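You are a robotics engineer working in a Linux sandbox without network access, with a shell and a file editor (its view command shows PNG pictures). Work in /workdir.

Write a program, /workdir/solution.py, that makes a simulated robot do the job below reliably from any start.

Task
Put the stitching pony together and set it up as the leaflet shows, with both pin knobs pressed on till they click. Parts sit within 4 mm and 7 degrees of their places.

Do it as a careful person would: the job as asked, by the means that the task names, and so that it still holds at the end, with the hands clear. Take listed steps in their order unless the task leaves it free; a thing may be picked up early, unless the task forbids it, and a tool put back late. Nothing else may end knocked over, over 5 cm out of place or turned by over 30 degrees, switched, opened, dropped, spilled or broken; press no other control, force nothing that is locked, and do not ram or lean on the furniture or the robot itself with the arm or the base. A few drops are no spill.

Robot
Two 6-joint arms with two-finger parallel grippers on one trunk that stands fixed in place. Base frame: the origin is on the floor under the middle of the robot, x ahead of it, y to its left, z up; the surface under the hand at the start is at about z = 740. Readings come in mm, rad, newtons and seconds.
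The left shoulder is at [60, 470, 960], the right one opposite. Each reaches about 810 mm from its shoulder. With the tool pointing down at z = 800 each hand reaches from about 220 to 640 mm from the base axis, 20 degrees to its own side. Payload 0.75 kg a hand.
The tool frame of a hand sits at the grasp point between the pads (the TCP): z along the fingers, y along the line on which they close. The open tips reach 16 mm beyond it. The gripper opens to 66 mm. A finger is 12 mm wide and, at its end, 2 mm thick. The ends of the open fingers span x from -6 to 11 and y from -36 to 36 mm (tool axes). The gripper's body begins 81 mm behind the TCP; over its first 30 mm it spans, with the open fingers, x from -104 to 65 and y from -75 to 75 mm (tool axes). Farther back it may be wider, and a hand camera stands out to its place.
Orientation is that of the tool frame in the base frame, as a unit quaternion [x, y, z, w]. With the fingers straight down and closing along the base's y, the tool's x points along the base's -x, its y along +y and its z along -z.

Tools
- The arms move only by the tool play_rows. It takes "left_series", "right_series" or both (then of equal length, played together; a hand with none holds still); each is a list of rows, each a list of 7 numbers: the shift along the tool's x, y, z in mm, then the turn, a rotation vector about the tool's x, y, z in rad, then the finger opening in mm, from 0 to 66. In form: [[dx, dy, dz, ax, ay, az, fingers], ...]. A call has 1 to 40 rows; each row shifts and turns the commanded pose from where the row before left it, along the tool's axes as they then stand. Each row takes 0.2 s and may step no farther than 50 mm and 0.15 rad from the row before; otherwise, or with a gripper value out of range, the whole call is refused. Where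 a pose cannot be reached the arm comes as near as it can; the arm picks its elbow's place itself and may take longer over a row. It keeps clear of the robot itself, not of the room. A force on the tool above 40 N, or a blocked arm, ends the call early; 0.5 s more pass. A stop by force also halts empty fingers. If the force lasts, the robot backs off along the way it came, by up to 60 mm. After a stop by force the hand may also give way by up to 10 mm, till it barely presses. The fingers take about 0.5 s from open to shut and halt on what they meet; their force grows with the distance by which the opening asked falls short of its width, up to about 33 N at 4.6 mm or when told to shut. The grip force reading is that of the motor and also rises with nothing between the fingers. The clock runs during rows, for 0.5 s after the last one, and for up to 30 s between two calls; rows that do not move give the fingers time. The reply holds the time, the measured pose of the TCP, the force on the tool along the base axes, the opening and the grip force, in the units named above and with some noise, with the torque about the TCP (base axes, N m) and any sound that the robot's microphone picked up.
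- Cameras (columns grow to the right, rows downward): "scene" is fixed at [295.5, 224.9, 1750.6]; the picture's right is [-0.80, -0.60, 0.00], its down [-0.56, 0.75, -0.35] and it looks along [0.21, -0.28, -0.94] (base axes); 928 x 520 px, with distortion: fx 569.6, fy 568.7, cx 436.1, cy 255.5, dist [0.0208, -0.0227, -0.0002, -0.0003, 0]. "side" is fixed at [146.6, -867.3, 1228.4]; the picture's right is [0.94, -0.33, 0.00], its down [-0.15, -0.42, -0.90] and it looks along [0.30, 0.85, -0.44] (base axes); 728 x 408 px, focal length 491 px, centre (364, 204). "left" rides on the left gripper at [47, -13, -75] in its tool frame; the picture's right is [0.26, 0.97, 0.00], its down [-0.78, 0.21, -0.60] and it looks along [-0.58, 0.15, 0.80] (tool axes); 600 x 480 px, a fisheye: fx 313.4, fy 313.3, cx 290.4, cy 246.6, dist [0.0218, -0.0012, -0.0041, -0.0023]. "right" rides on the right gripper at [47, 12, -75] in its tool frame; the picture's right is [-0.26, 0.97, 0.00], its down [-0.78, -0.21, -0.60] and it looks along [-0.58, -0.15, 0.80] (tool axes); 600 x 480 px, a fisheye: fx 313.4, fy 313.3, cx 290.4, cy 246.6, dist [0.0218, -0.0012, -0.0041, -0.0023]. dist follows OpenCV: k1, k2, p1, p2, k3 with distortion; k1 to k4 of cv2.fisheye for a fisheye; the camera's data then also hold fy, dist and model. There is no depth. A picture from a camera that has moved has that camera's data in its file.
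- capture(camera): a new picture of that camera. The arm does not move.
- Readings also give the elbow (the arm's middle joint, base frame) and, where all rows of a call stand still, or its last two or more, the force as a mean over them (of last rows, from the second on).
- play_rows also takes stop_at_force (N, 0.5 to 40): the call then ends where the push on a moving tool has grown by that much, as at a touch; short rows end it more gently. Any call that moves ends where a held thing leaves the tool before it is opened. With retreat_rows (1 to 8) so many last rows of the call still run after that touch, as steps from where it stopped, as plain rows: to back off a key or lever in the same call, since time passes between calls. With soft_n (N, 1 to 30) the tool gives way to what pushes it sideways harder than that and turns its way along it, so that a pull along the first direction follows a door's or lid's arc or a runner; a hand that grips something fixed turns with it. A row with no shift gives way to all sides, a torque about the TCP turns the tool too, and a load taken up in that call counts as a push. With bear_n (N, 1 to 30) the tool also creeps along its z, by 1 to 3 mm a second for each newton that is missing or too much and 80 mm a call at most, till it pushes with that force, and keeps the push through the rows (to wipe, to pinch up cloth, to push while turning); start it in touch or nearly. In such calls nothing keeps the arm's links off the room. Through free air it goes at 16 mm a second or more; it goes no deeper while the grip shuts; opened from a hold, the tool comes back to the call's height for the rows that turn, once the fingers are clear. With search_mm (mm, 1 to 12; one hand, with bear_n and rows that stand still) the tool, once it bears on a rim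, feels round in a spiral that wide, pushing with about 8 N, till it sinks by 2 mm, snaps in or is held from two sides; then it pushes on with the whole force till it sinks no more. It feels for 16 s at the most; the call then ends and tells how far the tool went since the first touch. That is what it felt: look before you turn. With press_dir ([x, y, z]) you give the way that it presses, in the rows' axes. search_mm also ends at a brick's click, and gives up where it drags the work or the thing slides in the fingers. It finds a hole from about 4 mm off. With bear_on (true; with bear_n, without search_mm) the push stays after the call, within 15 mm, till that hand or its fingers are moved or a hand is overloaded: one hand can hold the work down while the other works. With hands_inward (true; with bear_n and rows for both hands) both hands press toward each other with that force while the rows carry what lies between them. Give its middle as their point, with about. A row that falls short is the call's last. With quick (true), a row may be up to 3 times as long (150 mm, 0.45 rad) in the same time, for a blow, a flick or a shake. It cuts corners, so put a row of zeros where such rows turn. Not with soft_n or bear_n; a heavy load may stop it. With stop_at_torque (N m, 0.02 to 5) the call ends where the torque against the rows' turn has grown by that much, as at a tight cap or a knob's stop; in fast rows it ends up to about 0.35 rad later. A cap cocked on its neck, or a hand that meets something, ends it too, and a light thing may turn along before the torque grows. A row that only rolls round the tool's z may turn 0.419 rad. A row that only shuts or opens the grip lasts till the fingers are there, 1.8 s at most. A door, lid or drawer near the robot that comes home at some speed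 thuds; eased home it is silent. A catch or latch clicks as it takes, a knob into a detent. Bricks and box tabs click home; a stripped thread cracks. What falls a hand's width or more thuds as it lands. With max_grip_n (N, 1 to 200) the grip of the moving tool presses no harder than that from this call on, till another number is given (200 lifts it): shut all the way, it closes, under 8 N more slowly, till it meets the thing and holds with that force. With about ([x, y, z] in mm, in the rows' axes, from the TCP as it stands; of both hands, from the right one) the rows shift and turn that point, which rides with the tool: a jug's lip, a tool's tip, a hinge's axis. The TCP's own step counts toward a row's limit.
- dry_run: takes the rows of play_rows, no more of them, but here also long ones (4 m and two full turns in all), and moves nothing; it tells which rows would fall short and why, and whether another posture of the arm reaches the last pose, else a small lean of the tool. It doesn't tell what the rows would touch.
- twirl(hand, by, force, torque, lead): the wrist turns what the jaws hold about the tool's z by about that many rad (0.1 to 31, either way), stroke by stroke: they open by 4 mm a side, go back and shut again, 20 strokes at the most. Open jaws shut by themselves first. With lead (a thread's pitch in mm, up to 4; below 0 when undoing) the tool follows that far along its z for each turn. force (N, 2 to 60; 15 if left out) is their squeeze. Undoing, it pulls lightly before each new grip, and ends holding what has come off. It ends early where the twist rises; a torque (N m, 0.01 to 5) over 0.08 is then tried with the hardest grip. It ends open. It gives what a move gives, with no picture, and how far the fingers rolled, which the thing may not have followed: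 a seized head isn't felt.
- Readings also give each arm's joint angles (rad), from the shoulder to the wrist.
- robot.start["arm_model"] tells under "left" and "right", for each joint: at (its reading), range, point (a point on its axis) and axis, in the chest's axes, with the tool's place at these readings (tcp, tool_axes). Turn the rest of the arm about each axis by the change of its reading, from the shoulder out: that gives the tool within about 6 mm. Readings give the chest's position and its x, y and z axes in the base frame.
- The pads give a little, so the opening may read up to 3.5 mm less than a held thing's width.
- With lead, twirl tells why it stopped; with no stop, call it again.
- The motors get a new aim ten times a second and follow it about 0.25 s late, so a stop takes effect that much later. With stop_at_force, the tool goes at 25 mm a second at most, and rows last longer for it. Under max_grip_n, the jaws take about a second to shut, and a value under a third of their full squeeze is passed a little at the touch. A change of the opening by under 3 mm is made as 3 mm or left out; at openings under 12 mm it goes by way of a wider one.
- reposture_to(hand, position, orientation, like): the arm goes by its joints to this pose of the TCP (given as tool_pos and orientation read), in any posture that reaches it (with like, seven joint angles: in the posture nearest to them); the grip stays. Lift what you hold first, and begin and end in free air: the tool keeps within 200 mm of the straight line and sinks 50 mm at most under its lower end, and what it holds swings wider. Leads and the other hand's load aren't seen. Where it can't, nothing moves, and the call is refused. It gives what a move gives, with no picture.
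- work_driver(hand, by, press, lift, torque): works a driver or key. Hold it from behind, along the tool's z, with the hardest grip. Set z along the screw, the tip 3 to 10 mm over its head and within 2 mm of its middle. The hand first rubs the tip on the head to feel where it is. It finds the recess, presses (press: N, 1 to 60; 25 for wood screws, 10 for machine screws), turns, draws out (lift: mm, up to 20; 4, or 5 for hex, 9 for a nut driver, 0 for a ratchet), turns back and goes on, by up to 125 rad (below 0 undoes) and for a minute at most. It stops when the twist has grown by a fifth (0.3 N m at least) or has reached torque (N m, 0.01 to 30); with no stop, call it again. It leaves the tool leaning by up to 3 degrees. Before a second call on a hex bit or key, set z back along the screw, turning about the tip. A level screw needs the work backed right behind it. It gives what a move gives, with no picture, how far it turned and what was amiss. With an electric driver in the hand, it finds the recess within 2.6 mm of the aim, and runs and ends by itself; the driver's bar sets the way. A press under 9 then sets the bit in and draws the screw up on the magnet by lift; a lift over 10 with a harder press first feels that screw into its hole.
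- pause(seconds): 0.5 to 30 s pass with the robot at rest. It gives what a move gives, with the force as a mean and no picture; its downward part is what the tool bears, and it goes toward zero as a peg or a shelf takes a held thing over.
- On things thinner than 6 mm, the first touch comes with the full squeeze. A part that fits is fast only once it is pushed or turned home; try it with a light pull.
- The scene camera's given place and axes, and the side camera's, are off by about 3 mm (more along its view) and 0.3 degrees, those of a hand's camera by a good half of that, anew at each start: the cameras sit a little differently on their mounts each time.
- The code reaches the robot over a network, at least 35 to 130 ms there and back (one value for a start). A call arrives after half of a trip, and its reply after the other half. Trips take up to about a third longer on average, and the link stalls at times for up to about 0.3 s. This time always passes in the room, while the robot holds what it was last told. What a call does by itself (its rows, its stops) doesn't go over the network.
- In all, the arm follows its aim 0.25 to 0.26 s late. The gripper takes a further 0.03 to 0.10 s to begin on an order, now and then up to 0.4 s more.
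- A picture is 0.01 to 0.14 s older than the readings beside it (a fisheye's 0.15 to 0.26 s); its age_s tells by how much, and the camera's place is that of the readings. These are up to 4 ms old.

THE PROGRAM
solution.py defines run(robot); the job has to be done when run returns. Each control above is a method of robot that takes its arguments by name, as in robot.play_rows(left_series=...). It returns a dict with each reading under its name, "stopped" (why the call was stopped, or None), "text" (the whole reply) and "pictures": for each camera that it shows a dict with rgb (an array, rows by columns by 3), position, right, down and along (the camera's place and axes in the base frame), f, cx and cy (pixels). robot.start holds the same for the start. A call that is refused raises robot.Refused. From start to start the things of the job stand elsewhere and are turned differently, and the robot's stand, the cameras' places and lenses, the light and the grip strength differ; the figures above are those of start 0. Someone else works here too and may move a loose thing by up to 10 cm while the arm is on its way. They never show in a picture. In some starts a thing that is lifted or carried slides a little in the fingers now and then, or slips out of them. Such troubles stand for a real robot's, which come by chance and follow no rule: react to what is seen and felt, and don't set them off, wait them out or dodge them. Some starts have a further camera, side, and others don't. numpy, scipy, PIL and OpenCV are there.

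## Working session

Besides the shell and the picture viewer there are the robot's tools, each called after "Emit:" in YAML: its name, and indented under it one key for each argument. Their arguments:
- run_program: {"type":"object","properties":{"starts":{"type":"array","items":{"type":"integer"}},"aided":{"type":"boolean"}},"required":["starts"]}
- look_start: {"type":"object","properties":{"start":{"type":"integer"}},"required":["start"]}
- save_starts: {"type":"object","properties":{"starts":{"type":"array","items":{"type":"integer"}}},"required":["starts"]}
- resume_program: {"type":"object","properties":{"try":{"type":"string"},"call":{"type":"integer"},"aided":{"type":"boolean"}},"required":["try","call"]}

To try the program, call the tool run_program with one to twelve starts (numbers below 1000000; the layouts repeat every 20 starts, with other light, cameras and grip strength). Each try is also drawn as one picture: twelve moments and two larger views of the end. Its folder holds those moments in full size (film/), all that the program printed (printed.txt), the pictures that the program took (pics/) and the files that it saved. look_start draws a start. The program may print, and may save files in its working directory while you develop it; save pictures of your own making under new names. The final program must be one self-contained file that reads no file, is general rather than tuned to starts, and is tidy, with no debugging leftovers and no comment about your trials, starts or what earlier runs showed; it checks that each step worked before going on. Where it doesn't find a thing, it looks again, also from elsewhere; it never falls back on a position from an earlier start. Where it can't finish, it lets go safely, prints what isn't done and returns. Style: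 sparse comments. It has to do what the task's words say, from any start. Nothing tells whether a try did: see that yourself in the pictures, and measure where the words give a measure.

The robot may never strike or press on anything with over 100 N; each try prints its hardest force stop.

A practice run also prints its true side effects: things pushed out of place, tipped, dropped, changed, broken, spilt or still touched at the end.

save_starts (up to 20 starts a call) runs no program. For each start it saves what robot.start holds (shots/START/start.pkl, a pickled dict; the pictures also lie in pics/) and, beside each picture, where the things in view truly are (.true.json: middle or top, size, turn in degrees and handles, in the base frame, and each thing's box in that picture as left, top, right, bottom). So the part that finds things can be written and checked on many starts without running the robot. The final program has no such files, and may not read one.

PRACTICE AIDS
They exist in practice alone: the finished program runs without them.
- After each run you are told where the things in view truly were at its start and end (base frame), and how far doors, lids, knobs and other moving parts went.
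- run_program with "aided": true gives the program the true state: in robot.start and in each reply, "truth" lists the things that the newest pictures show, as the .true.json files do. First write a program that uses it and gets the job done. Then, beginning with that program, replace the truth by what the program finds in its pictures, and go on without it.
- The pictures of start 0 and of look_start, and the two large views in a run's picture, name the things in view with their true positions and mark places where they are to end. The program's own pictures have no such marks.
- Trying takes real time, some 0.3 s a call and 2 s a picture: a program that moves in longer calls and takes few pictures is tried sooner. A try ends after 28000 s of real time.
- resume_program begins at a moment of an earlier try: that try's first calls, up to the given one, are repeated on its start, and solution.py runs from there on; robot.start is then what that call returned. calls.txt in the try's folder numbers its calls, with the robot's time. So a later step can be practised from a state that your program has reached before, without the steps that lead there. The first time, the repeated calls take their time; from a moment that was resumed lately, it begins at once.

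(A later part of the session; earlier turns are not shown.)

```bash
cd /workdir; cat src/i_plan.py src/j_route.py
```

```text
# ---------------------------------------------------------------- planning

HOP = 4.
BACK_OFF = 40.
NUDGE_OPENING = 8.


def inverses(Ts):
    R = Ts[..., :3, :3].swapaxes(-1, -2)
    return poses(-(R @ Ts[..., :3, 3:])[..., 0], R)


def gaps(a, Ts, b, T, limit):
    """The distance, up to a limit, of shape a at each of many poses from shape b at T."""
    X = inv(T) @ Ts
    pairs, near, out = ((a, b, X), (b, a, inverses(X))), True, np.full(len(X), float(limit))
    for one, other, Y in pairs:
        apart = np.abs(Y[:, :3, :3] @ one.middle + Y[:, :3, 3] - other.middle)
        near = near & (apart < (np.abs(Y[:, :3, :3]) @ (one.hi - one.lo) + other.hi - other.lo) / 2 + limit).all(1)
    near = np.flatnonzero(near)
    for one, other, Y in pairs if len(near) else ():
        P = one.skin @ Y[near, :3, :3].transpose(0, 2, 1) + Y[near, None, :3, 3]
        i, j = np.nonzero(((P > other.lo - limit) & (P < other.hi + limit)).all(-1))
        np.minimum.at(out, near[i], other.distance(P[i, j]))
    return out


def heights(shape, Ts):
    return (Ts[..., 2, :3] @ shape.hull.T).min(-1) + Ts[..., 2, 3] - TABLE


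def finger_poses(tools, opening):
    return [(FINGERS[side], tools @ poses(np.multiply.outer(opening, EY * side / 2), np.zeros(np.shape(opening) + (1, 1)) + np.eye(3)))
            for side in (1, -1)]


class Room:
    """What an arm and its load have to keep clear of."""

    def __init__(self, scene, without=(), extra=(), filled=()):
        self.extra = list(extra)
        self.bodies = scene.bodies(without) + self.extra + [(seat.kind.shape, seat.place()) for seat in filled]
        self.clutter = np.vstack([scene.clutter + EZ * z for z in (3, 14)])

    def gap(self, shape, Ts, limit, more=()):
        out = np.minimum(heights(shape, Ts), limit)
        for body, T in self.bodies + list(more):
            out = np.minimum(out, gaps(shape, Ts, body, T, limit))
        for k in np.flatnonzero(heights(shape, Ts) < 18 + limit) if len(self.clutter) else ():
            near = self.clutter[norm(self.clutter - apply(Ts[k], shape.middle)) < shape.radius + limit]
            if len(near):
                out[k] = min(out[k], shape.distance(apply(inv(Ts[k]), near)).min())
        return out

    def arm_gap(self, limb, q, opening, limit):
        """Clearance at each posture; the fingers may come closer to things than the rest."""
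        upper, fore, tools = (limb.shoulder.T @ T for T in links(q + limb.joints.zeros))
        fixed = [(PLATFORM, pose())]
        return np.min([self.gap(shape, Ts, limit, fixed) for shape, Ts in finger_poses(tools, opening)] + [
            self.gap(PALM, tools, limit + 3, fixed) - 3, self.gap(FORE_LINK, fore, limit + 10, fixed) - 10] + [
            gaps(UPPER_LINK, upper, shape, T, limit + 10) - 10 for shape, T in self.extra] + [trunk_gap(limb.origin, q)], 0)


class Grasps:
    """Ways to pinch a thing: tool poses in its frame, their widths and drawbacks, and the clearance that they need."""

    def __init__(self, T, width, cost, margin=-1.5):
        self.T, self.width, self.cost, self.margin = np.array(T), np.array(width), np.array(cost), margin


@functools.cache
def all_grasps(kind, frail=False):
    """The sound grasps of a kind, or those by the very tips that just serve to fetch it from afar."""
    rows, spots = [], grid((-1, 3, 7), 0, (13, 16, 19)) if frail else grid(3, 0, (3, 12))
    for axis, width, middles in kind.pinches:
        for y, a, spot in itertools.product((axis, -axis), np.arange(48) * np.pi / 24, spots):
            z = rot(axis * a) @ np.roll(axis, 1)
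            R = np.c_[np.cross(y, z), y, z]
            rows += [(pose(middle - R @ spot, R), width) for middle in middles]
    G, width, shape = np.array([row[0] for row in rows]), np.array([row[1] for row in rows]), kind.shape
    pad = grid((-1, 3, 7), (-1, 1), (-4, 2, 7, 11, 15))[None].repeat(len(G), 0)
    pad[:, :, 1] *= width[:, None] / 2 - (1.2 if frail else 2.2)
    pad = pad @ G[:, :3, :3].transpose(0, 2, 1) + G[:, None, :3, 3]
    cover = (shape.distance(pad.reshape(-1, 3)) < 0).reshape(len(G), -1).mean(1)
    keep = (cover > (.12 if frail else .3)) & (gaps(PALM, G, shape, pose(), 8) > 6)
    for back in (0, 15, 30):
        for finger_shape, Ts in finger_poses(G @ pose(-EZ * back), width + 3):
            keep[keep] = gaps(finger_shape, Ts[keep], shape, pose(), 1) > 0
    lever = norm(G[:, :3, :3] @ [3, 0, 7] + G[:, :3, 3] - shape.centre)
    return Grasps(G[keep], width[keep], ((2.5 + 6 * frail) * (1 - cover) ** 2 + (lever / 70) ** 2)[keep], .5 if frail else 1.5)


def strain(q, least=.02):
    """The cost of postures near the limits, the stretched elbow and the straight wrist."""
    room = slack(q)
    cost = (np.maximum(.8 - q[..., 2], 0) * 3) ** 2 + (np.maximum(.55 - q[..., 4], 0) * 4) ** 2 + np.maximum(.2 - room, 0) * 4
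    return np.where(room > least, cost, np.inf)


class Station:
    """A pose of a thing, with the cost there of each hand, symmetry and grasp."""

    def __init__(self, scene, kind, T, room, way=EZ * 30, spare=7., charge=0., seat=None, short=0., grasps=None):
        self.scene, self.kind, self.T, self.room, self.way, self.spare = scene, kind, T, room, way, spare
        self.charge, self.seat, self.short, self.grasps = charge, seat, short, grasps or all_grasps(kind)
        self.margin, self.least = self.grasps.margin, .005 + self.grasps.margin / 100
        self.opening = np.minimum(self.grasps.width + 2 * spare, OPEN)
        tools = (T @ kind.alike)[:, None] @ self.grasps.T
        self.cost = np.full((2,) + tools.shape[:2], np.inf, np.float32)
        self.checked = np.zeros(self.cost.shape, bool)
        low = np.min([heights(shape, Ts) for shape, Ts in finger_poses(tools, self.opening)], 0)
        able = (low > self.margin) & (heights(PALM, tools) > self.margin + 3) & (tools[..., 2, 2] < .32 - self.least)
        for h, limb in enumerate(scene.limbs.values()):
            near = able & (norm(tools[..., :3, 3] - HAND_LENGTH * tools[..., :3, 2] - limb.origin) < 615)
            cost = np.max([strain(limb.posture(Ts), self.least) for Ts in self.stops(tools[near])[:3]], 0)
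            self.cost[h][near] = cost + .25 * (1 + tools[near][:, 2, 2])

    def stops(self, tools):
        return [tools, tools @ pose(-EZ * BACK_OFF), pose(self.way) @ tools, pose(self.way / 2) @ tools]

    def twin(self, h, g):
        """The symmetry of the thing that suits a hand and grasp best."""
        return self.kind.alike[self.cost[h, :, g].argmin()]

    def held_as(self, grasp, width, hand):
        """This station for one grasp that a hand already has; None if it can't be served so."""
        own = Station(self.scene, self.kind, self.T, self.room, self.way, self.spare, self.charge, self.seat, self.short,
                      Grasps([grasp], [width], [0.]))
        own.cost[1 - HANDS.index(hand)] = np.inf
        return own if own.best() else None

    def best(self):
        """The cheapest hand and grasp that is free of collisions, or None."""
        while np.isfinite(self.cost).any():
            h, _, g = np.unravel_index((self.cost + self.grasps.cost).argmin(), self.cost.shape)
            if not self.check(h, g, self.grasps.cost):
                return h, g
        return None

    def price(self):
        best = self.best()
        return self.cost[best[0], :, best[1]].min() + self.grasps.cost[best[1]] if best else np.inf

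    def check(self, h, g, rest):
        """Tests for collisions the most promising untested entries, if this one is among them."""
        if self.checked[h, self.cost[h, :, g].argmin(), g]:
            return False
        total = np.where(self.checked[h], np.inf, self.cost[h] + rest)
        total[self.cost[h, :, g].argmin(), g] = -1
        best = np.argsort(total, axis=None)[:30]
        s, g = np.unravel_index(best[np.isfinite(total.ravel()[best])], total.shape)
        limb, gap = self.scene.limbs[HANDS[h]], np.full(len(s), 8.)
        for k, Ts in enumerate(self.stops(self.T @ self.kind.alike[s] @ self.grasps.T[g])):
            i = np.flatnonzero(gap > self.margin)
            opening = (self.opening if k < 2 else self.grasps.width)[g[i]]
            if len(i):
                gap[i] = np.minimum(gap[i], self.room.arm_gap(limb, limb.posture(Ts[i]), opening, 8))
        self.cost[h, s, g] += np.where(gap > self.margin, (8 - gap) ** 2 / 14, np.inf)
        self.checked[h, s, g] = True
        return True


class Hop:
    """One hand takes a thing from one station to another."""

    def __init__(self, start, end, h, g, cost):
        self.start, self.end, self.hand, self.cost = start, end, HANDS[h], cost
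        self.grasp, self.width, self.opening = start.twin(h, g) @ start.grasps.T[g], start.grasps.width[g], start.opening[g]


def chain(start, goals, relays=(), most=3, ceiling=np.inf, direct=True):
    """The cheapest series of hops from the start to one of the goals, set down at relays in between."""
    stations = [start, *goals, *relays]
    C = np.array([s.cost.min(1).ravel() for s in stations])
    own = np.tile(start.grasps.cost, 2).astype(np.float32) + HOP
    charge = np.float32([s.charge for s in stations])
    final = np.where([s in goals for s in stations], charge, np.inf).astype(np.float32)
    for _ in range(400):
        U, V = [final], []
        for level in range(most):
            if level == most - 1 and not direct:
                U[-1][np.isfinite(final)] = np.inf
            V.append((C + U[-1][:, None]).min(0) + own)
            U.append(np.minimum(final, np.r_[np.inf, ((C + V[-1]).min(1) + charge)[1:]].astype(np.float32)))
        cost = (C[0] + V[-1]).min() + start.charge
        if not cost < ceiling:
            return None
        hops, s, sure = [], 0, True
        for level in reversed(range(most)):
            k = (C[s] + V[level]).argmin()
            t = (C[:, k] + U[level]).argmin()
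            h, g = divmod(k, len(own) // 2)
            for i, rest in ((s, V[level]), (t, C[s] + own)):
                if stations[i].check(h, g, rest.reshape(2, -1)[h]):
                    C[i], sure = stations[i].cost.min(1).ravel(), False
            hops.append(Hop(stations[s], stations[t], h, g, cost))
            s = t
            if stations[t] in goals:
                break
        if sure:
            return hops
    return None


def free_places(scene, kind, room, rests):
    """Poses on free parts of the table in which a thing can be set down, each with a charge for its risks."""
    cell = 4.
    free = np.uint8(scene.inset(grid(np.arange(0, 1000, cell), np.arange(-800, 800, cell), 0)) > 20).reshape(250, 400)
    for shape, T in room.bodies:
        cv2.fillConvexPoly(free, cv2.convexHull(np.int32(apply(T, shape.hull)[:, 1::-1] / cell + (200, 0))), 0)
    free[tuple(np.int32(scene.unsafe[:, :2] / cell + (0, 200)).T)] = 0
    space = cv2.distanceTransform(cv2.erode(free, np.ones((2, 2), np.uint8)), cv2.DIST_L2, 5) * cell
    wobble = np.array([min((.3 / tipping(kind.shape, T)) ** 2, 20) for T in rests])
    k = RNG.choice(len(rests), 5000, p=1 / (1 + wobble) / (1 / (1 + wobble)).sum())
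    Ts = poses(RNG.uniform((250, -520, TABLE), (640, 520, TABLE), (len(k), 3)), spin(2, RNG.uniform(0, 7, len(k)))) @ rests[k]
    P = np.int32((kind.shape.skin[::3] @ Ts[:, :3, :3].transpose(0, 2, 1) + Ts[:, None, :3, 3])[..., :2] / cell) + (0, 200)
    clear = space[P[..., 0], P[..., 1]].min(1)
    fit = np.flatnonzero(clear > RNG.uniform(10, 35, len(k)))
    fit = fit[np.argsort(np.abs(Ts[fit, 1, 3]) / 500 + RNG.uniform(0, 1, len(fit)))]
    return Ts[fit], wobble[k[fit]] + 12 / clear[fit] + 20 / scene.inset(Ts[fit, :3, 3])


def relay_stations(scene, kind, room):
    Ts, charges = free_places(scene, kind, room, np.array([T for T in kind.rests if not kind.turned or abs(T[2, 2]) > .99]))
    count = int(np.clip(4e5 / len(kind.alike) / len(all_grasps(kind).T), 40, 260))
    slots = [seat for seat in rack_seats(scene.rack) if seat.kind is kind and scene.rack.found]
    beside = [(shape, T) for shape, T in room.bodies if shape is not RACK.shape]
    slots = [seat for seat in slots if all(gaps(kind.shape, seat.place()[None], *body, 12)[0] > 10 for body in beside)]
    return [Station(scene, kind, T, room, charge=charge) for T, charge in zip(Ts[:count], charges)] + [
        seat_station(scene, seat, room, charge=3 + abs(seat.T[0, 3]) / 50) for seat in slots]


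def seat_station(scene, seat, room, short=0., charge=0.):
    return Station(scene, seat.kind, seat.place(short), room, seat.outward * (seat.travel + 10 - short), 3., charge, seat, short)


def tipping(shape, T):
    """The tilt at which a thing at rest falls over."""
    foot, centre = apply(T, shape.hull), apply(T, shape.centre)
    foot = cv2.convexHull(np.float32(foot[foot[:, 2] < foot[:, 2].min() + .05, :2]))
    return max(np.arctan2(cv2.pointPolygonTest(foot, (float(centre[0]), float(centre[1])), True), centre[2]), .01)
# ---------------------------------------------------------------- ways, viewpoints and touches

def retreats(limb, q):
    """Postures near q with the hand drawn back or raised, the nearest first."""
    T = limb.tool_at(q)
    inward = unit((limb.origin - T[:3, 3]) * [1, 1, 0])
    return [limb.posture(shifted(T, EZ * up + inward * pull - T[:3, 2] * back)) for up, pull, back in (
        (0, 0, 45), (50, 0, 0), (30, 0, 80), (120, 0, 0), (110, 80, 0), (200, 60, 0), (230, 160, 0))]


def route(room, limb, a, b, opening, load=None, margin=24.):
    """The corners of a clear way from posture a to posture b, with a load (shape, pose in the tool) or none."""
    def clearance(Q):
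        gap = room.arm_gap(limb, Q, opening, margin)
        return gap if load is None else np.minimum(gap, room.gap(load[0], limb.tool_at(Q) @ load[1], margin, [(PLATFORM, pose())]))

    def marks(Q):
        return (limb.tool_at(Q)[:, :3] @ np.array([[0, 0, 1e2, -1e2], [1e2, -1e2, 0, 0], [0, 0, 0, 0], [1, 1, 1, 1]])).reshape(len(Q), -1) / 2

    def clear(u, v):
        Q = np.linspace(u, v, int(norm(np.diff(marks(np.linspace(u, v, 9)), axis=0)).sum() / 14) + 3)[1:-1]
        need = np.minimum((spare + .2 * norm(marks(Q)[:, None] - marks(ends))).min(1), margin)
        return all((clearance(Q[k::3]) >= need[k::3] - 1e-6).all() for k in range(min(3, len(Q))))

    ends = np.array([a, b])
    spare = clearance(ends) - 2
    if clear(a, b):
        return [b]
    raised = np.array(retreats(limb, a) + retreats(limb, b) + [PARK[limb.hand]])
    pairs = raised[RNG.integers(len(raised), size=(2, 40))]
    mixed = pairs[0] + (pairs[1] - pairs[0]) * RNG.uniform(size=(40, 6)) + RNG.normal(size=(40, 6)) * .1
    nodes = np.vstack([raised, mixed])
    nodes = nodes[slack(nodes) > 0]
    nodes = np.vstack([ends, nodes[clearance(nodes) >= np.minimum(spare.min() + 8, margin) - 1e-6]])
    length, tested = norm((nodes[:, None] - nodes) * [3, 3, 2, 1, 1, .7]) + .25, set()
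    for _ in range(120):
        before = dijkstra(length, indices=0, return_predecessors=True)[1]
        if before[1] < 0:
            break
        path = [1]
        while path[0]:
            path.insert(0, before[path[0]])
        for i, j in zip(path, path[1:]):
            if (i, j) not in tested and not clear(nodes[i], nodes[j]):
                length[i, j] = length[j, i] = 0
                break
            tested.add((i, j))
        else:
            return list(nodes[path[1:]])
    return None


def vantages(room, limb, watched, blockers, across=None, near=None, far=1.):
    """Postures, best first, from which a hand's camera sees the watched points, if it can at right angles to across."""
    target = watched.mean(0)
    spots = grid(np.array([170, 230, 310]) * far, np.arange(24) * np.pi / 12, np.array([12, 25, 40, 60]) * DEG)
    ways = (spin(2, spots[:, 1]) @ spin(1, -spots[:, 2]))[:, :, 0]
    eyes = target + ways * spots[:, :1]
    Q = limb.posture(limb.gazes(target, eyes, np.arange(12) * np.pi / 6))
    cost = .5 * strain(Q) + .15 * norm(Q - (limb.joints.q if near is None else near)) + (spots[:, :1] / 250) ** 2
    cost += 0 if across is None else 4 * (ways @ across)[:, None] ** 2
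    for k in np.flatnonzero(np.isfinite(cost).any(1)):
        cost[k] += 6 * (cast(blockers, eyes[k], unit(watched - eyes[k]))[0] < norm(watched - eyes[k])).mean()
    order = np.argsort(cost, axis=None)[:np.isfinite(cost).sum()]
    for first in range(0, len(order), 40):
        some = Q.reshape(-1, 6)[order[first:first + 40]]
        yield from some[room.arm_gap(limb, some, OPEN, 30) > 28]


def efforts(room, limb, Ts, shifts, opening, cost, count):
    """Adds to the cost of tool poses that of moving through the shifts; only so many of the best are kept."""
    Q = np.array([limb.posture(poses(Ts[:, :3, 3] + shift, Ts[:, :3, :3])) for shift in shifts])
    cost = cost + strain(Q, -.005).max(0) + 2 * norm(Q[0] - Q[-1])
    best = np.argsort(cost)[:min(np.isfinite(cost).sum(), count)]
    gap = np.zeros(len(Ts))
    if len(best):
        gap[best] = np.min([room.arm_gap(limb, q[best], opening, 8) for q in Q], 0)
    return np.where(gap > 1, cost + (8 - gap) ** 2 / 14, np.inf)


def hand_gap(thing, Ts, opening):
    return np.min([gaps(shape, Us, thing.shape, thing.pose, 8) for shape, Us in finger_poses(Ts, opening) + [(PALM, Ts)]], 0)


def random_turns(count):
    return Rotation.from_quat(RNG.normal(size=(count, 4))).as_matrix()


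def touches(thing, room, limb, spot, way, opening, travel):
    """The best tool pose, and its cost, in which the fingertips press on a spot of a thing and can follow it."""
    R = random_turns(12000)
    R = R[(R[:, :, 2] @ way > .15) & (R[:, 2, 2] < .1)][:2500]
    if opening:
        y = unit(np.cross(way, np.cross(R[:, :, 1], way)))
        x = unit(np.cross(y, R[:, :, 2]))
        R = np.stack([x, y, np.cross(x, y)], -1)
    for aside, a, b in itertools.product((np.eye(3) - np.outer(way, way)) * 2.8, (1, -1), (1, -1)):
        R = R[thing.shape.distance(apply(inv(thing.pose), spot + a * aside + b * R[:, :, 1] * opening / 2 + 3 * way)) < 0]
    if not len(R):
        return None, np.inf
    Ts = poses(spot - (R @ tip_corner(way @ R)[:, :, None])[..., 0], R)
    cost = efforts(room, limb, Ts, np.outer([-16, 0, travel], way), opening, 1.5 * (1 - R[:, :, 2] @ way) ** 2, 150)
    able = np.flatnonzero(np.isfinite(cost))
    gap = hand_gap(thing, pose(-5 * way) @ Ts[able], opening)
    cost[able] += np.where(gap > 1.7, np.maximum(4 - gap, 0) ** 2 / 2, np.inf)
    return Ts[cost.argmin()], cost.min()


def tip_corner(way):
    """The point of the fingertips that leads in a direction given in the tool's axes."""
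    return TIP + EX * 5.15 * np.clip(10 * way[..., :1], -1, 1)


def nudges(thing, room, limb, count=4000):
    """Ways to move a thing over the table with the fingers at its side: tool poses, shifts, costs, and its end poses."""
    shape, T = thing.shape, thing.pose
    spots, ways = apply(T, shape.face), -shape.face_normal @ T[:3, :3].T * [1, 1, 0]
    spots[:, 2] = np.maximum(spots[:, 2] - 8, TABLE + 4)
    fit = norm(ways) > .8
    for aside in (-6, 6):
        fit &= shape.distance(apply(inv(T), spots + 5 * ways + aside * np.cross(EZ, ways) + EZ * 6)) < 0
    k = RNG.choice(np.flatnonzero(fit), count) if fit.any() else np.zeros(0, int)
    spots, noise = spots[k], RNG.normal(size=(3, len(k), 3))
    ways = unit(ways[k] + noise[0] * [.25, .25, 0])
    z = unit(noise[1] * .4 + unit(thing.middle - limb.origin) - EZ)
    y = unit(np.cross(z, ways * RNG.choice([1, -1], (len(k), 1))) + noise[2] * .2)
    x = unit(np.cross(y, z))
    R = np.stack([x, np.cross(z, x), z], -1)
    Ts = poses(spots - R @ TIP, R)
    fit = np.flatnonzero((z[:, 2] < -.4) & (slack(limb.posture(poses(Ts[:, :3, 3] - 12 * ways, R))) > 0))[:900]
    Ts, spots, ways = Ts[fit], spots[fit], ways[fit]
    shifts = ways * RNG.uniform(20, 75, (len(fit), 1))
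    hook, close = np.zeros(len(Ts)), np.arange(len(Ts))
    for _ in range(7):
        close = close[hand_gap(thing, Ts[close], NUDGE_OPENING) < 0]
        Ts[close, :3, 3] -= 4 * ways[close]
        hook[close] += 4
    cost = np.where(hook < 26, (hook / 18) ** 2, np.inf)
    ends, middle = np.tile(T, (len(Ts), 1, 1)), apply(T, shape.centre)
    lever, gyration = spots - middle, np.mean(norm((apply(T, shape.face) - middle)[:, :2])) ** 2
    for _ in range(5):
        turn = spin(2, np.cross(lever, shifts)[:, 2] / 5 / (gyration + norm(lever[:, :2]) ** 2))
        ends = poses(spots + shifts / 5 - (turn @ spots[:, :, None])[..., 0], turn) @ ends
        spots, lever = spots + shifts / 5, (turn @ lever[:, :, None])[..., 0]
        able = np.flatnonzero(np.isfinite(cost))
        cost[able[~keeps_clear(thing, room, ends[able])]] = np.inf
    cost = efforts(room, limb, Ts, [-7 * ways, 0, shifts / 2, shifts], NUDGE_OPENING, cost, 400)
    return [a[np.isfinite(cost)] for a in (Ts, shifts, cost, ends)]


def keeps_clear(thing, room, Ts):
    """Whether a thing, moved over the table to each of the poses, is clear of the others or no nearer to them than now."""
    gap = room.gap(thing.shape, pose(EZ * 6) @ np.r_[thing.pose[None], Ts], 5)
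    return gap[1:] > gap[0] - 1
```

```bash
cd /workdir; cat src/k_look.py src/z_main.py
```

```text
# ---------------------------------------------------------------- getting about and looking

TOUR = [((390, 130, 1070), (480, 0), -40), ((320, 120, 1050), (340, 40), 0), ((400, 340, 1060), (430, 300), -90),
        ((520, 230, 1070), (630, 110), 20), ((520, 430, 1040), (500, 170), -120), ((280, 340, 1020), (500, 150), -20)]


class Watcher(Rig):
    def room(self, arm, extra=()):
        return Room(self.scene, [arm.held], self.other(arm).limb.solids() + list(extra))

    def go(self, arm, q):
        """Takes an arm to a posture by a clear way; False if there is none."""
        load = arm.held and (arm.held.shape, arm.held.T)
        for margin in (24, 12, 5) if slack(q) > -.04 else ():
            corners = route(self.room(arm), arm.limb, arm.q, q, arm.limb.width if arm.held else arm.opening, load, margin)
            if corners:
                arm.travel(corners, (.7 if arm.held else 1) * (.6 if margin < 20 else 1))
                return True
        return False

    def spread(self, arm, opening):
        """Sets the empty fingers to an opening, after drawing back as far as that needs."""
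        if abs(opening - arm.opening) > 1:
            Q, room = np.array([arm.q] + retreats(arm.limb, arm.q)), self.room(arm)
            gap = np.min([room.arm_gap(arm.limb, Q, width, 9) for width in np.linspace(arm.opening, opening, 5)], 0)
            if gap[0] < 7 and not any(self.go(arm, q) for q in Q[gap >= 7]):
                raise Trouble('no room to move the %s fingers' % arm.hand)
            arm.opening = opening

    def reach(self, arm, T):
        if not self.go(arm, arm.posture(T)):
            raise Trouble('no clear way for the %s arm' % arm.hand)

    def park(self, *arms):
        for arm in arms or list(self.arms.values()) * 2:
            if np.abs(arm.q - PARK[arm.hand]).max() > .1:
                self.go(arm, PARK[arm.hand])

    def tour(self, raised=0.):
        """Pictures of the whole table, from the fixed cameras and from both hands."""
        self.park()
        shots = [self.shoot(name) for name in self.fixed_cameras]
        for hand, arm in self.arms.items():
            side = np.array([1, 1 if hand == 'left' else -1, 1])
            self.spread(arm, OPEN)
            for eye, target, heading in TOUR:
                Ts = arm.limb.gazes(np.r_[target, TABLE] * side, eye * side + EZ * raised, np.arange(36) * np.pi / 18)[0]
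                Q = arm.limb.posture(Ts)
                q = Q[np.argmax(-Ts[:, :3, 0] @ (rz(heading * DEG)[:, 0] * side) - 10 * (slack(Q) < 0))]
                if self.room(arm).arm_gap(arm.limb, q[None], OPEN, 25)[0] > 20 and self.go(arm, q):
                    shots.append(self.shoot(hand))
            self.park(arm)
        return shots

    def survey(self):
        for arm in sorted(self.arms.values(), key=lambda arm: -arm.tool[2, 3]):
            arm.synchronise()
            arm.travel([arm.posture(shifted(arm.tool, EZ * max(0, 1010 - arm.tool[2, 3]))), PARK[arm.hand]])
        for raised in (0, 30, 60):
            shots = self.tour(raised)
            if self.scene.calibrate(shots):
                self.scene.chart(shots)
                return True
        return False

    def look(self, name, things, shot=None, sure=()):
        """Takes a picture and follows the things in it; gives those that were seen."""
        shot, seen = shot or self.shoot(name), []
        for thing in dict.fromkeys(things):
            note(before := thing.pose)
            fit = self.scene.track(shot, thing, thing.mishaps()[:1 if thing in sure else None])
            note('    look', name, thing.kind.name, fit and (fit.good, fit.level, fit.share, int(fit.points), fit.surprise), between(before, thing.pose) * np.repeat([1, 1 / DEG], 3))
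            seen += [thing] if fit and fit.good else []
        note(shot)
        return seen

    def watch(self, cameras, things):
        """Follows things with several cameras; what one has seen, the next only refines."""
        seen = []
        for name in cameras:
            seen += self.look(name, things, sure=seen)
        return seen

    def peer(self, arm, watched, things=(), keep_off=(), **wishes):
        """Brings an empty hand to where its camera sees the watched points; False if it can't."""
        self.spread(arm, OPEN)
        blockers = self.scene.bodies(things) + self.other(arm).limb.solids()
        places = vantages(self.room(arm, keep_off), arm.limb, watched, blockers, **wishes)
        return any(self.go(arm, q) for q in itertools.islice(places, 4))

    def nearest(self, spot):
        return sorted(self.arms.values(), key=lambda arm: norm(arm.limb.origin - spot))

    def examine(self, thing, arm=None, near=None, views=1):
        """Has a hand look at a thing from nearby, from other sides if need be; None if that shows nothing sure."""
        arm, sight, seen, marks = arm or self.nearest(thing.middle)[0], None, 0, []
        self.park(self.other(arm))
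        for _ in range(views + 1):
            if seen < views and self.peer(arm, apply(thing.pose, thing.shape.face[:16]), [thing], across=sight, near=near):
                shot = self.shoot(arm.hand)
                seen += thing in self.look(arm.hand, [self.scene.base, thing.parent or thing, thing], shot)
                marks.append(self.scene.presence(shot, thing))
                sight = unit(thing.middle - shot.pose[:3, 3])
        return True if seen else False if np.isfinite(marks).any() and np.nanmax(marks) < .4 else None

    def confirm(self, thing, arm=None, **wishes):
        """Examines a thing, and gives it up for lost if it isn't seen; one in its seat only if it is clearly gone."""
        there = self.examine(thing, arm, **wishes)
        if there is False or not (there or thing.seat or thing.searches):
            thing.lose()
        return thing.found

    def glance(self):
        """Checks in the fixed pictures that things are still where they were."""
        shots = [self.shoot(name) for name in self.fixed_cameras]
        for thing in [self.scene.base, self.scene.rack, self.scene.tray] + self.scene.parts:
            marks = [self.scene.presence(shot, thing) for shot in shots if thing.found]
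            if np.isfinite(marks).any() and np.nanmax(marks) < .3 and not thing.doubted:
                note('MISSING', thing.kind.name, marks)
                thing.doubted = True
                if thing.kind.fixture:
                    thing.lose()
                    return self.find_again(thing)
                self.confirm(thing)

    def find_again(self, thing):
        """Searches for a thing round where it last was, and then all over the table."""
        scene, last = self.scene, thing.middle
        self.park()
        shots = [self.shoot(name) for name in self.fixed_cameras]
        hint = scene.seek(thing, shots, last, 140, True, .3) or scene.seek(thing, shots, anyhow=True, enough=.45)
        spot, thing.found, sight = thing.middle if hint else np.r_[last[:2], TABLE + 20], False, None
        note('HINT', thing.kind.name, hint, thing.merit, spot)
        for arm in self.nearest(spot)[:1] * 2 + self.nearest(spot)[1:]:
            self.park(self.other(arm))
            unknown = [(UNKNOWN, pose(np.r_[spot[:2], TABLE]))]
            if self.peer(arm, spot + grid((-25, 25), (-25, 25), 0), keep_off=unknown, across=sight, far=1.3):
                shots.append(self.shoot(arm.hand))
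                self.look(arm.hand, [scene.base] * scene.base.found, shots[-1])
                sight = unit(spot - shots[-1].pose[:3, 3])
        thing.found = hint
        if not scene.seek(thing, shots, spot, 140, True, .58):
            note('TOUR', thing.kind.name, thing.merit)
            shots += self.tour(20)
            any(scene.seek(thing, shots, anyhow=anyhow, enough=enough) for anyhow, enough in ((False, .6), (True, .55), (True, .4)))
        note('FOUND', thing.kind.name, thing.found, thing.merit, thing.middle, thing.pose[2, :3])
        thing.searches += 1
# ---------------------------------------------------------------- the job

class Job(Worker):
    def __init__(self, robot):
        super().__init__(robot)
        self.surveyed, self.inspected, self.current, self.vetted = False, False, None, {}
        self.base_stood, self.base_suits = None, False

    def loose(self):
        return [thing for thing in self.scene.parts if thing.found and not thing.seat]

    def lying_on(self, thing):
        lifts = poses(np.outer([0, 6, 14, 28], EZ), np.tile(np.eye(3), (4, 1, 1))) @ thing.pose
        clear = {other: gaps(thing.shape, lifts, other.shape, other.pose, 1) for other in self.loose() if other is not thing}
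        return [other for other, gap in clear.items() if gap.min() < min(gap[0], 0) - 2]

    def start_station(self, thing, room, grasps=None):
        way, within = EZ * 30, None
        for seat in self.seats:
            left, aside, tilt = seat.gauge(thing.pose)
            if seat.kind is thing.kind and not seat.thing and -5 < left < seat.travel and aside < 6 and tilt < 15 * DEG:
                way, within = seat.outward * (seat.travel + 10 - left), seat
        station = Station(self.scene, thing.kind, thing.pose, room, way, seat=within, grasps=grasps)
        for G in thing.shunned:
            D = inv(G) @ thing.kind.alike[:, None] @ station.grasps.T
            station.cost += 4 * np.exp(-(norm(D[..., :3, 3]) / 15) ** 2 - (3 - np.trace(D[..., :3, :3], axis1=2, axis2=3)) * 4)
        return station

    def seat_stations(self, kind, room):
        return [seat_station(self.scene, seat, room, short, short and 3 + short / 15)
                for seat in self.seats if seat.kind is kind and not seat.thing for short in (0, *seat.shorts)]

    def before(self, kind, siblings=False):
        """The empty seats that are filled before the turn of a kind."""
        turn = next(k for k, step in enumerate(self.steps) if any(seat.kind is kind for seat in step))
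        return [seat for step in self.steps[:turn + (siblings and len(self.steps[turn]) > 1)] for seat in step if not seat.thing]

    def future(self, thing, siblings=False, cleared=True):
        """The room as it will be when a thing's turn comes."""
        gone = [other for other in self.loose() if cleared and any(seat.kind is other.kind for seat in self.before(thing.kind))]
        drift = [(seat.kind.shape, shifted(seat.place(), d)) for seat in self.before(thing.kind) if siblings
                 and seat.kind in (JAW, COVER, BAR) for d in grid((-12, 12), (-15, 15), 0)]
        return Room(self.scene, [thing] + gone, drift, self.before(thing.kind, siblings))

    def awkwardness(self, seat):
        room = Room(self.scene, self.loose(), filled=[other for other in self.before(seat.kind, True) if other is not seat])
        return min(seat_station(self.scene, seat, room, short).price() + short / 30 for short in (0, *seat.shorts))

    def bring_base(self):
        """Draws the empty base a little nearer if some of its seats are out of reach; False if it stays."""
        base, stands, options = self.scene.base, self.scene.base.T, []
        marks = {seat: min(self.awkwardness(seat), 30) for seat in self.seats}
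        note('  BASE', list(marks.values()))
        if max(marks.values()) < 12 or norm(base.middle - self.base_stood) > 15:
            return False
        room = Room(self.scene, [base])
        steps = 42 * spin(2, np.arange(12) * np.pi / 6)[:, :, 0]
        for step in (step for step in steps if keeps_clear(base, room, np.array([shifted(stands, step * t) for t in (.3, .6, 1.1)])).all()):
            base.T = shifted(stands, step)
            options.append((sum(min(self.awkwardness(seat), 30) - mark for seat, mark in marks.items() if mark > 4), step))
        base.T = stands
        note('  BASE', options)
        for gain, step in sorted(options, key=lambda option: option[0]):
            station = Station(self.scene, BASE_BY_MORTISES, stands, room, step, 4.)
            if gain < -4 and station.best():
                note('DRAG', step, gain)
                self.fetch(base, Hop(station, None, *station.best(), 0.))
                return True
        return False

    def plan(self, thing, direct=True):
        """Hops that take a thing to a seat; if not direct, the first ends where it can wait for its turn."""
        start = self.start_station(thing, Room(self.scene, [thing]))
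        goals = self.seat_stations(thing.kind, self.future(thing))
        if self.lying_on(thing) or not start.best():
            return None
        hops, relays = direct and chain(start, goals, most=1, ceiling=9), []
        for _ in range(3):
            if not hops or hops[0].cost > 25:
                relays += relay_stations(self.scene, thing.kind, self.future(thing, not direct, False))
                hops = chain(start, goals, relays, direct=direct)
        return hops

    def fill(self, seats):
        """Makes one move toward filling one of the seats."""
        things = [thing for thing in self.scene.parts if not thing.seat and any(seat.kind is thing.kind for seat in seats)]
        plans = [(self.plan(thing), thing) for thing in things if thing.found]
        hops, thing = min(plans, key=lambda plan: plan[0][0].cost if plan[0] else np.inf, default=(None, None))
        if hops:
            note('PLAN', thing.kind.name, [hop.hand for hop in hops], hops[0].cost, 'grasp', hops[0].grasp[:3, 3], hops[0].grasp[:3, 2], hops[0].width, hops[-1].end.short)
            return self.fetch(thing, hops[0])
        for thing in things:
            if not thing.found and thing.searches < 4:
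                return self.find_again(thing)
        if not any(self.free(thing) for thing in things if thing.found):
            raise Trouble('no way to place the %s' % things[0].kind.name)

    def prepare(self):
        """Makes one move toward getting within reach what would be out of it later; False if none is needed."""
        self.base_suits = self.base_suits or not self.bring_base()
        if not self.base_suits:
            return True
        for thing in self.loose():
            if thing in self.vetted and not has_moved(thing, self.vetted[thing], 10, 15):
                continue
            later = self.start_station(thing, self.future(thing, True)).price()
            if later > 6:
                now = self.start_station(thing, Room(self.scene, [thing])).price()
                note('  VET', thing.kind.name, thing.middle, now, later)
                if (np.isinf(later) or now < later - 2) and self.stage(thing):
                    return True
            self.vetted[thing] = thing.T
        return False

    def stage(self, thing, depth=2):
        """Makes one move toward putting a thing where it can wait for its turn; False if there is none."""
        hops = self.plan(thing, direct=False)
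        if not hops:
            return depth > 0 and self.free(thing, depth - 1)
        note('STAGE', thing.kind.name, [hop.hand for hop in hops], hops[0].cost, hops[0].end.T[:3, 3])
        self.fetch(thing, hops[0])
        return True

    def free(self, thing, depth=1):
        """Makes one move toward a thing becoming fit to be picked up; False if there is none."""
        if self.lying_on(thing):
            return any(self.stage(other, depth) for other in self.lying_on(thing))
        if self.start_station(thing, Room(self.scene, [thing])).price() < 4 or thing.nudged > 7:
            return False
        near = [other for other in self.loose() if other is not thing and norm(other.middle - thing.middle) < 260]
        for frail, bearable in ((False, 9), (True, 16)):
            def start(*gone):
                return self.start_station(thing, Room(self.scene, [thing, *gone]), all_grasps(thing.kind, frail))
            station = start()
            note('  FRAIL', thing.kind.name, frail, station.price())
            if frail and station.price() < bearable:
                thing.nudged += 1
                self.fetch(thing, Hop(station, None, *station.best(), 0.))
                return True
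            if start(*near).price() < min(bearable, station.price() - 1):
                near.sort(key=lambda other: (start(other).price(), norm(other.middle - thing.middle)))
                if any(self.stage(other, 0) for other in near[:2]):
                    return True
        return self.draw_near(thing)

    def draw_near(self, thing):
        """Pushes a thing to where it is easier to pick up; False if it can't."""
        if not self.confirm(thing):
            return True
        room, grasps = Room(self.scene, [thing]), (thing.kind.alike[:, None] @ all_grasps(thing.kind).T).reshape(-1, 4, 4)
        grasps, options = RNG.permutation(grasps[(thing.pose @ grasps)[:, 2, 2] < -.6])[:200], []
        for arm in self.arms.values():
            for T, shift, cost, end in zip(*nudges(thing, room, arm.limb)):
                remote = min(overreach(limb.origin, end @ grasps).min(initial=200) for limb in self.scene.limbs.values())
                options.append((max(remote, -40) / 6 + cost / 3 + norm(shift) / 80 + RNG.uniform(), arm, T, shift, end))
        options = sorted(options, key=lambda option: option[0])[:30]
        marks = [mark + min(Station(self.scene, thing.kind, end, room).price(), 12) / 2 for mark, *_, end in options]
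        if options:
            _, arm, T, shift, end = options[np.argmin(marks)]
            note('NUDGE', thing.kind.name, arm.hand, thing.middle, shift, T[:3, 2], T[2, 3], min(marks), apply(end, thing.shape.middle), thing.kind.apart(end, thing.pose)[1] / DEG)
            self.nudge(arm, thing, T, shift, end)
        return bool(options)

    def is_home(self, seat):
        left, aside, tilt = seat.gauge(seat.thing.pose)
        fussy = seat.mends < 2
        return seat.clicked and np.hypot(left, aside) < (2.5 if fussy else 3.8) and tilt < (4.5 if fussy else 6.5) * DEG

    def mend(self, seat):
        thing = seat.thing
        seat.mends += 1
        if seat.mends > 12:
            raise Trouble('the %s does not sit right' % thing.kind.name)
        if self.confirm(thing, views=2) and not self.is_home(seat):
            left, aside, tilt = seat.gauge(thing.pose)
            note('MEND', thing.kind.name, left, aside, tilt / DEG)
            held_fast = seat.kind is KNOB and seat.clicked or any(other.host is seat and other.thing for other in self.seats)
            within = aside < 4.5 and tilt < 14 * DEG and left < seat.travel
            if seat.kind is WEDGE and within and seat.mends % 3 == 0:
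                self.shove(self.seats[self.seats.index(seat) - 1])
            elif held_fast or within and (seat.mends % 4 or seat.kind is WEDGE):
                self.shove(seat)
            else:
                thing.unseat()

    def advance(self):
        """Makes one more move of the job; False when nothing is left."""
        if not self.surveyed:
            self.surveyed, self.base_stood = self.survey(), self.scene.base.middle
            return self.surveyed
        for arm in self.arms.values():
            if arm.held:
                self.deliver(arm)
                return True
        self.glance()
        for thing in self.scene.things:
            if not thing.found and not thing.searches:
                self.find_again(thing)
        for step in self.steps:
            for seat in step:
                if seat.thing and not self.is_home(seat):
                    self.current, self.inspected = seat, False
                    self.mend(seat)
                    return True
            seats = [seat for seat in step if not seat.thing]
            if seats:
                self.current, self.inspected = seats[0], False
                if not self.prepare():
                    self.fill(seats)
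                return True
        if not self.inspected:
            self.inspect()
            self.inspected = True
            return True
        return False

    def inspect(self):
        """Looks the finished pony over from several sides."""
        base, seen = self.scene.base, set()
        for x, z in ((-128, 60), (-40, 80), (0, 160), (110, 50)):
            spot = apply(base.pose, (x, 0, z))
            arm = self.nearest(spot)[0]
            self.park(self.other(arm))
            if self.peer(arm, spot + grid((-15, 15), (-15, 15), 25), self.scene.parts):
                seen.update(self.look(arm.hand, [base] + [seat.thing for seat in self.seats]))
        for thing in self.scene.parts:
            note('FINAL', thing.kind.name, thing in seen, np.array(thing.seat.gauge(thing.pose)) * [1, 1, 1 / DEG])
            if thing not in seen:
                self.examine(thing)

    def work(self):
        shaken = False
        for _ in range(240):
            try:
                if shaken:
                    shaken = False
                    self.recover()
                if not self.advance():
                    break
            except Trouble as trouble:
                note('TROUBLE', trouble)
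                shaken = True
                if self.current:
                    self.current.troubles += 1
                    if self.current.troubles > 7:
                        break
        self.finish()

    def finish(self):
        try:
            self.recover()
            for arm in self.arms.values():
                if arm.held:
                    arm.goal = None
                    self.deliver(arm)
            self.park()
        except Trouble as trouble:
            print('Could not clear away:', trouble)
        undone = [seat.kind.name for seat in self.seats if not (seat.thing and self.is_home(seat))]
        print('Not done: ' + ', '.join(undone) if undone else 'The stitching pony is set up.')


def run(robot):
    Job(robot).work()
```

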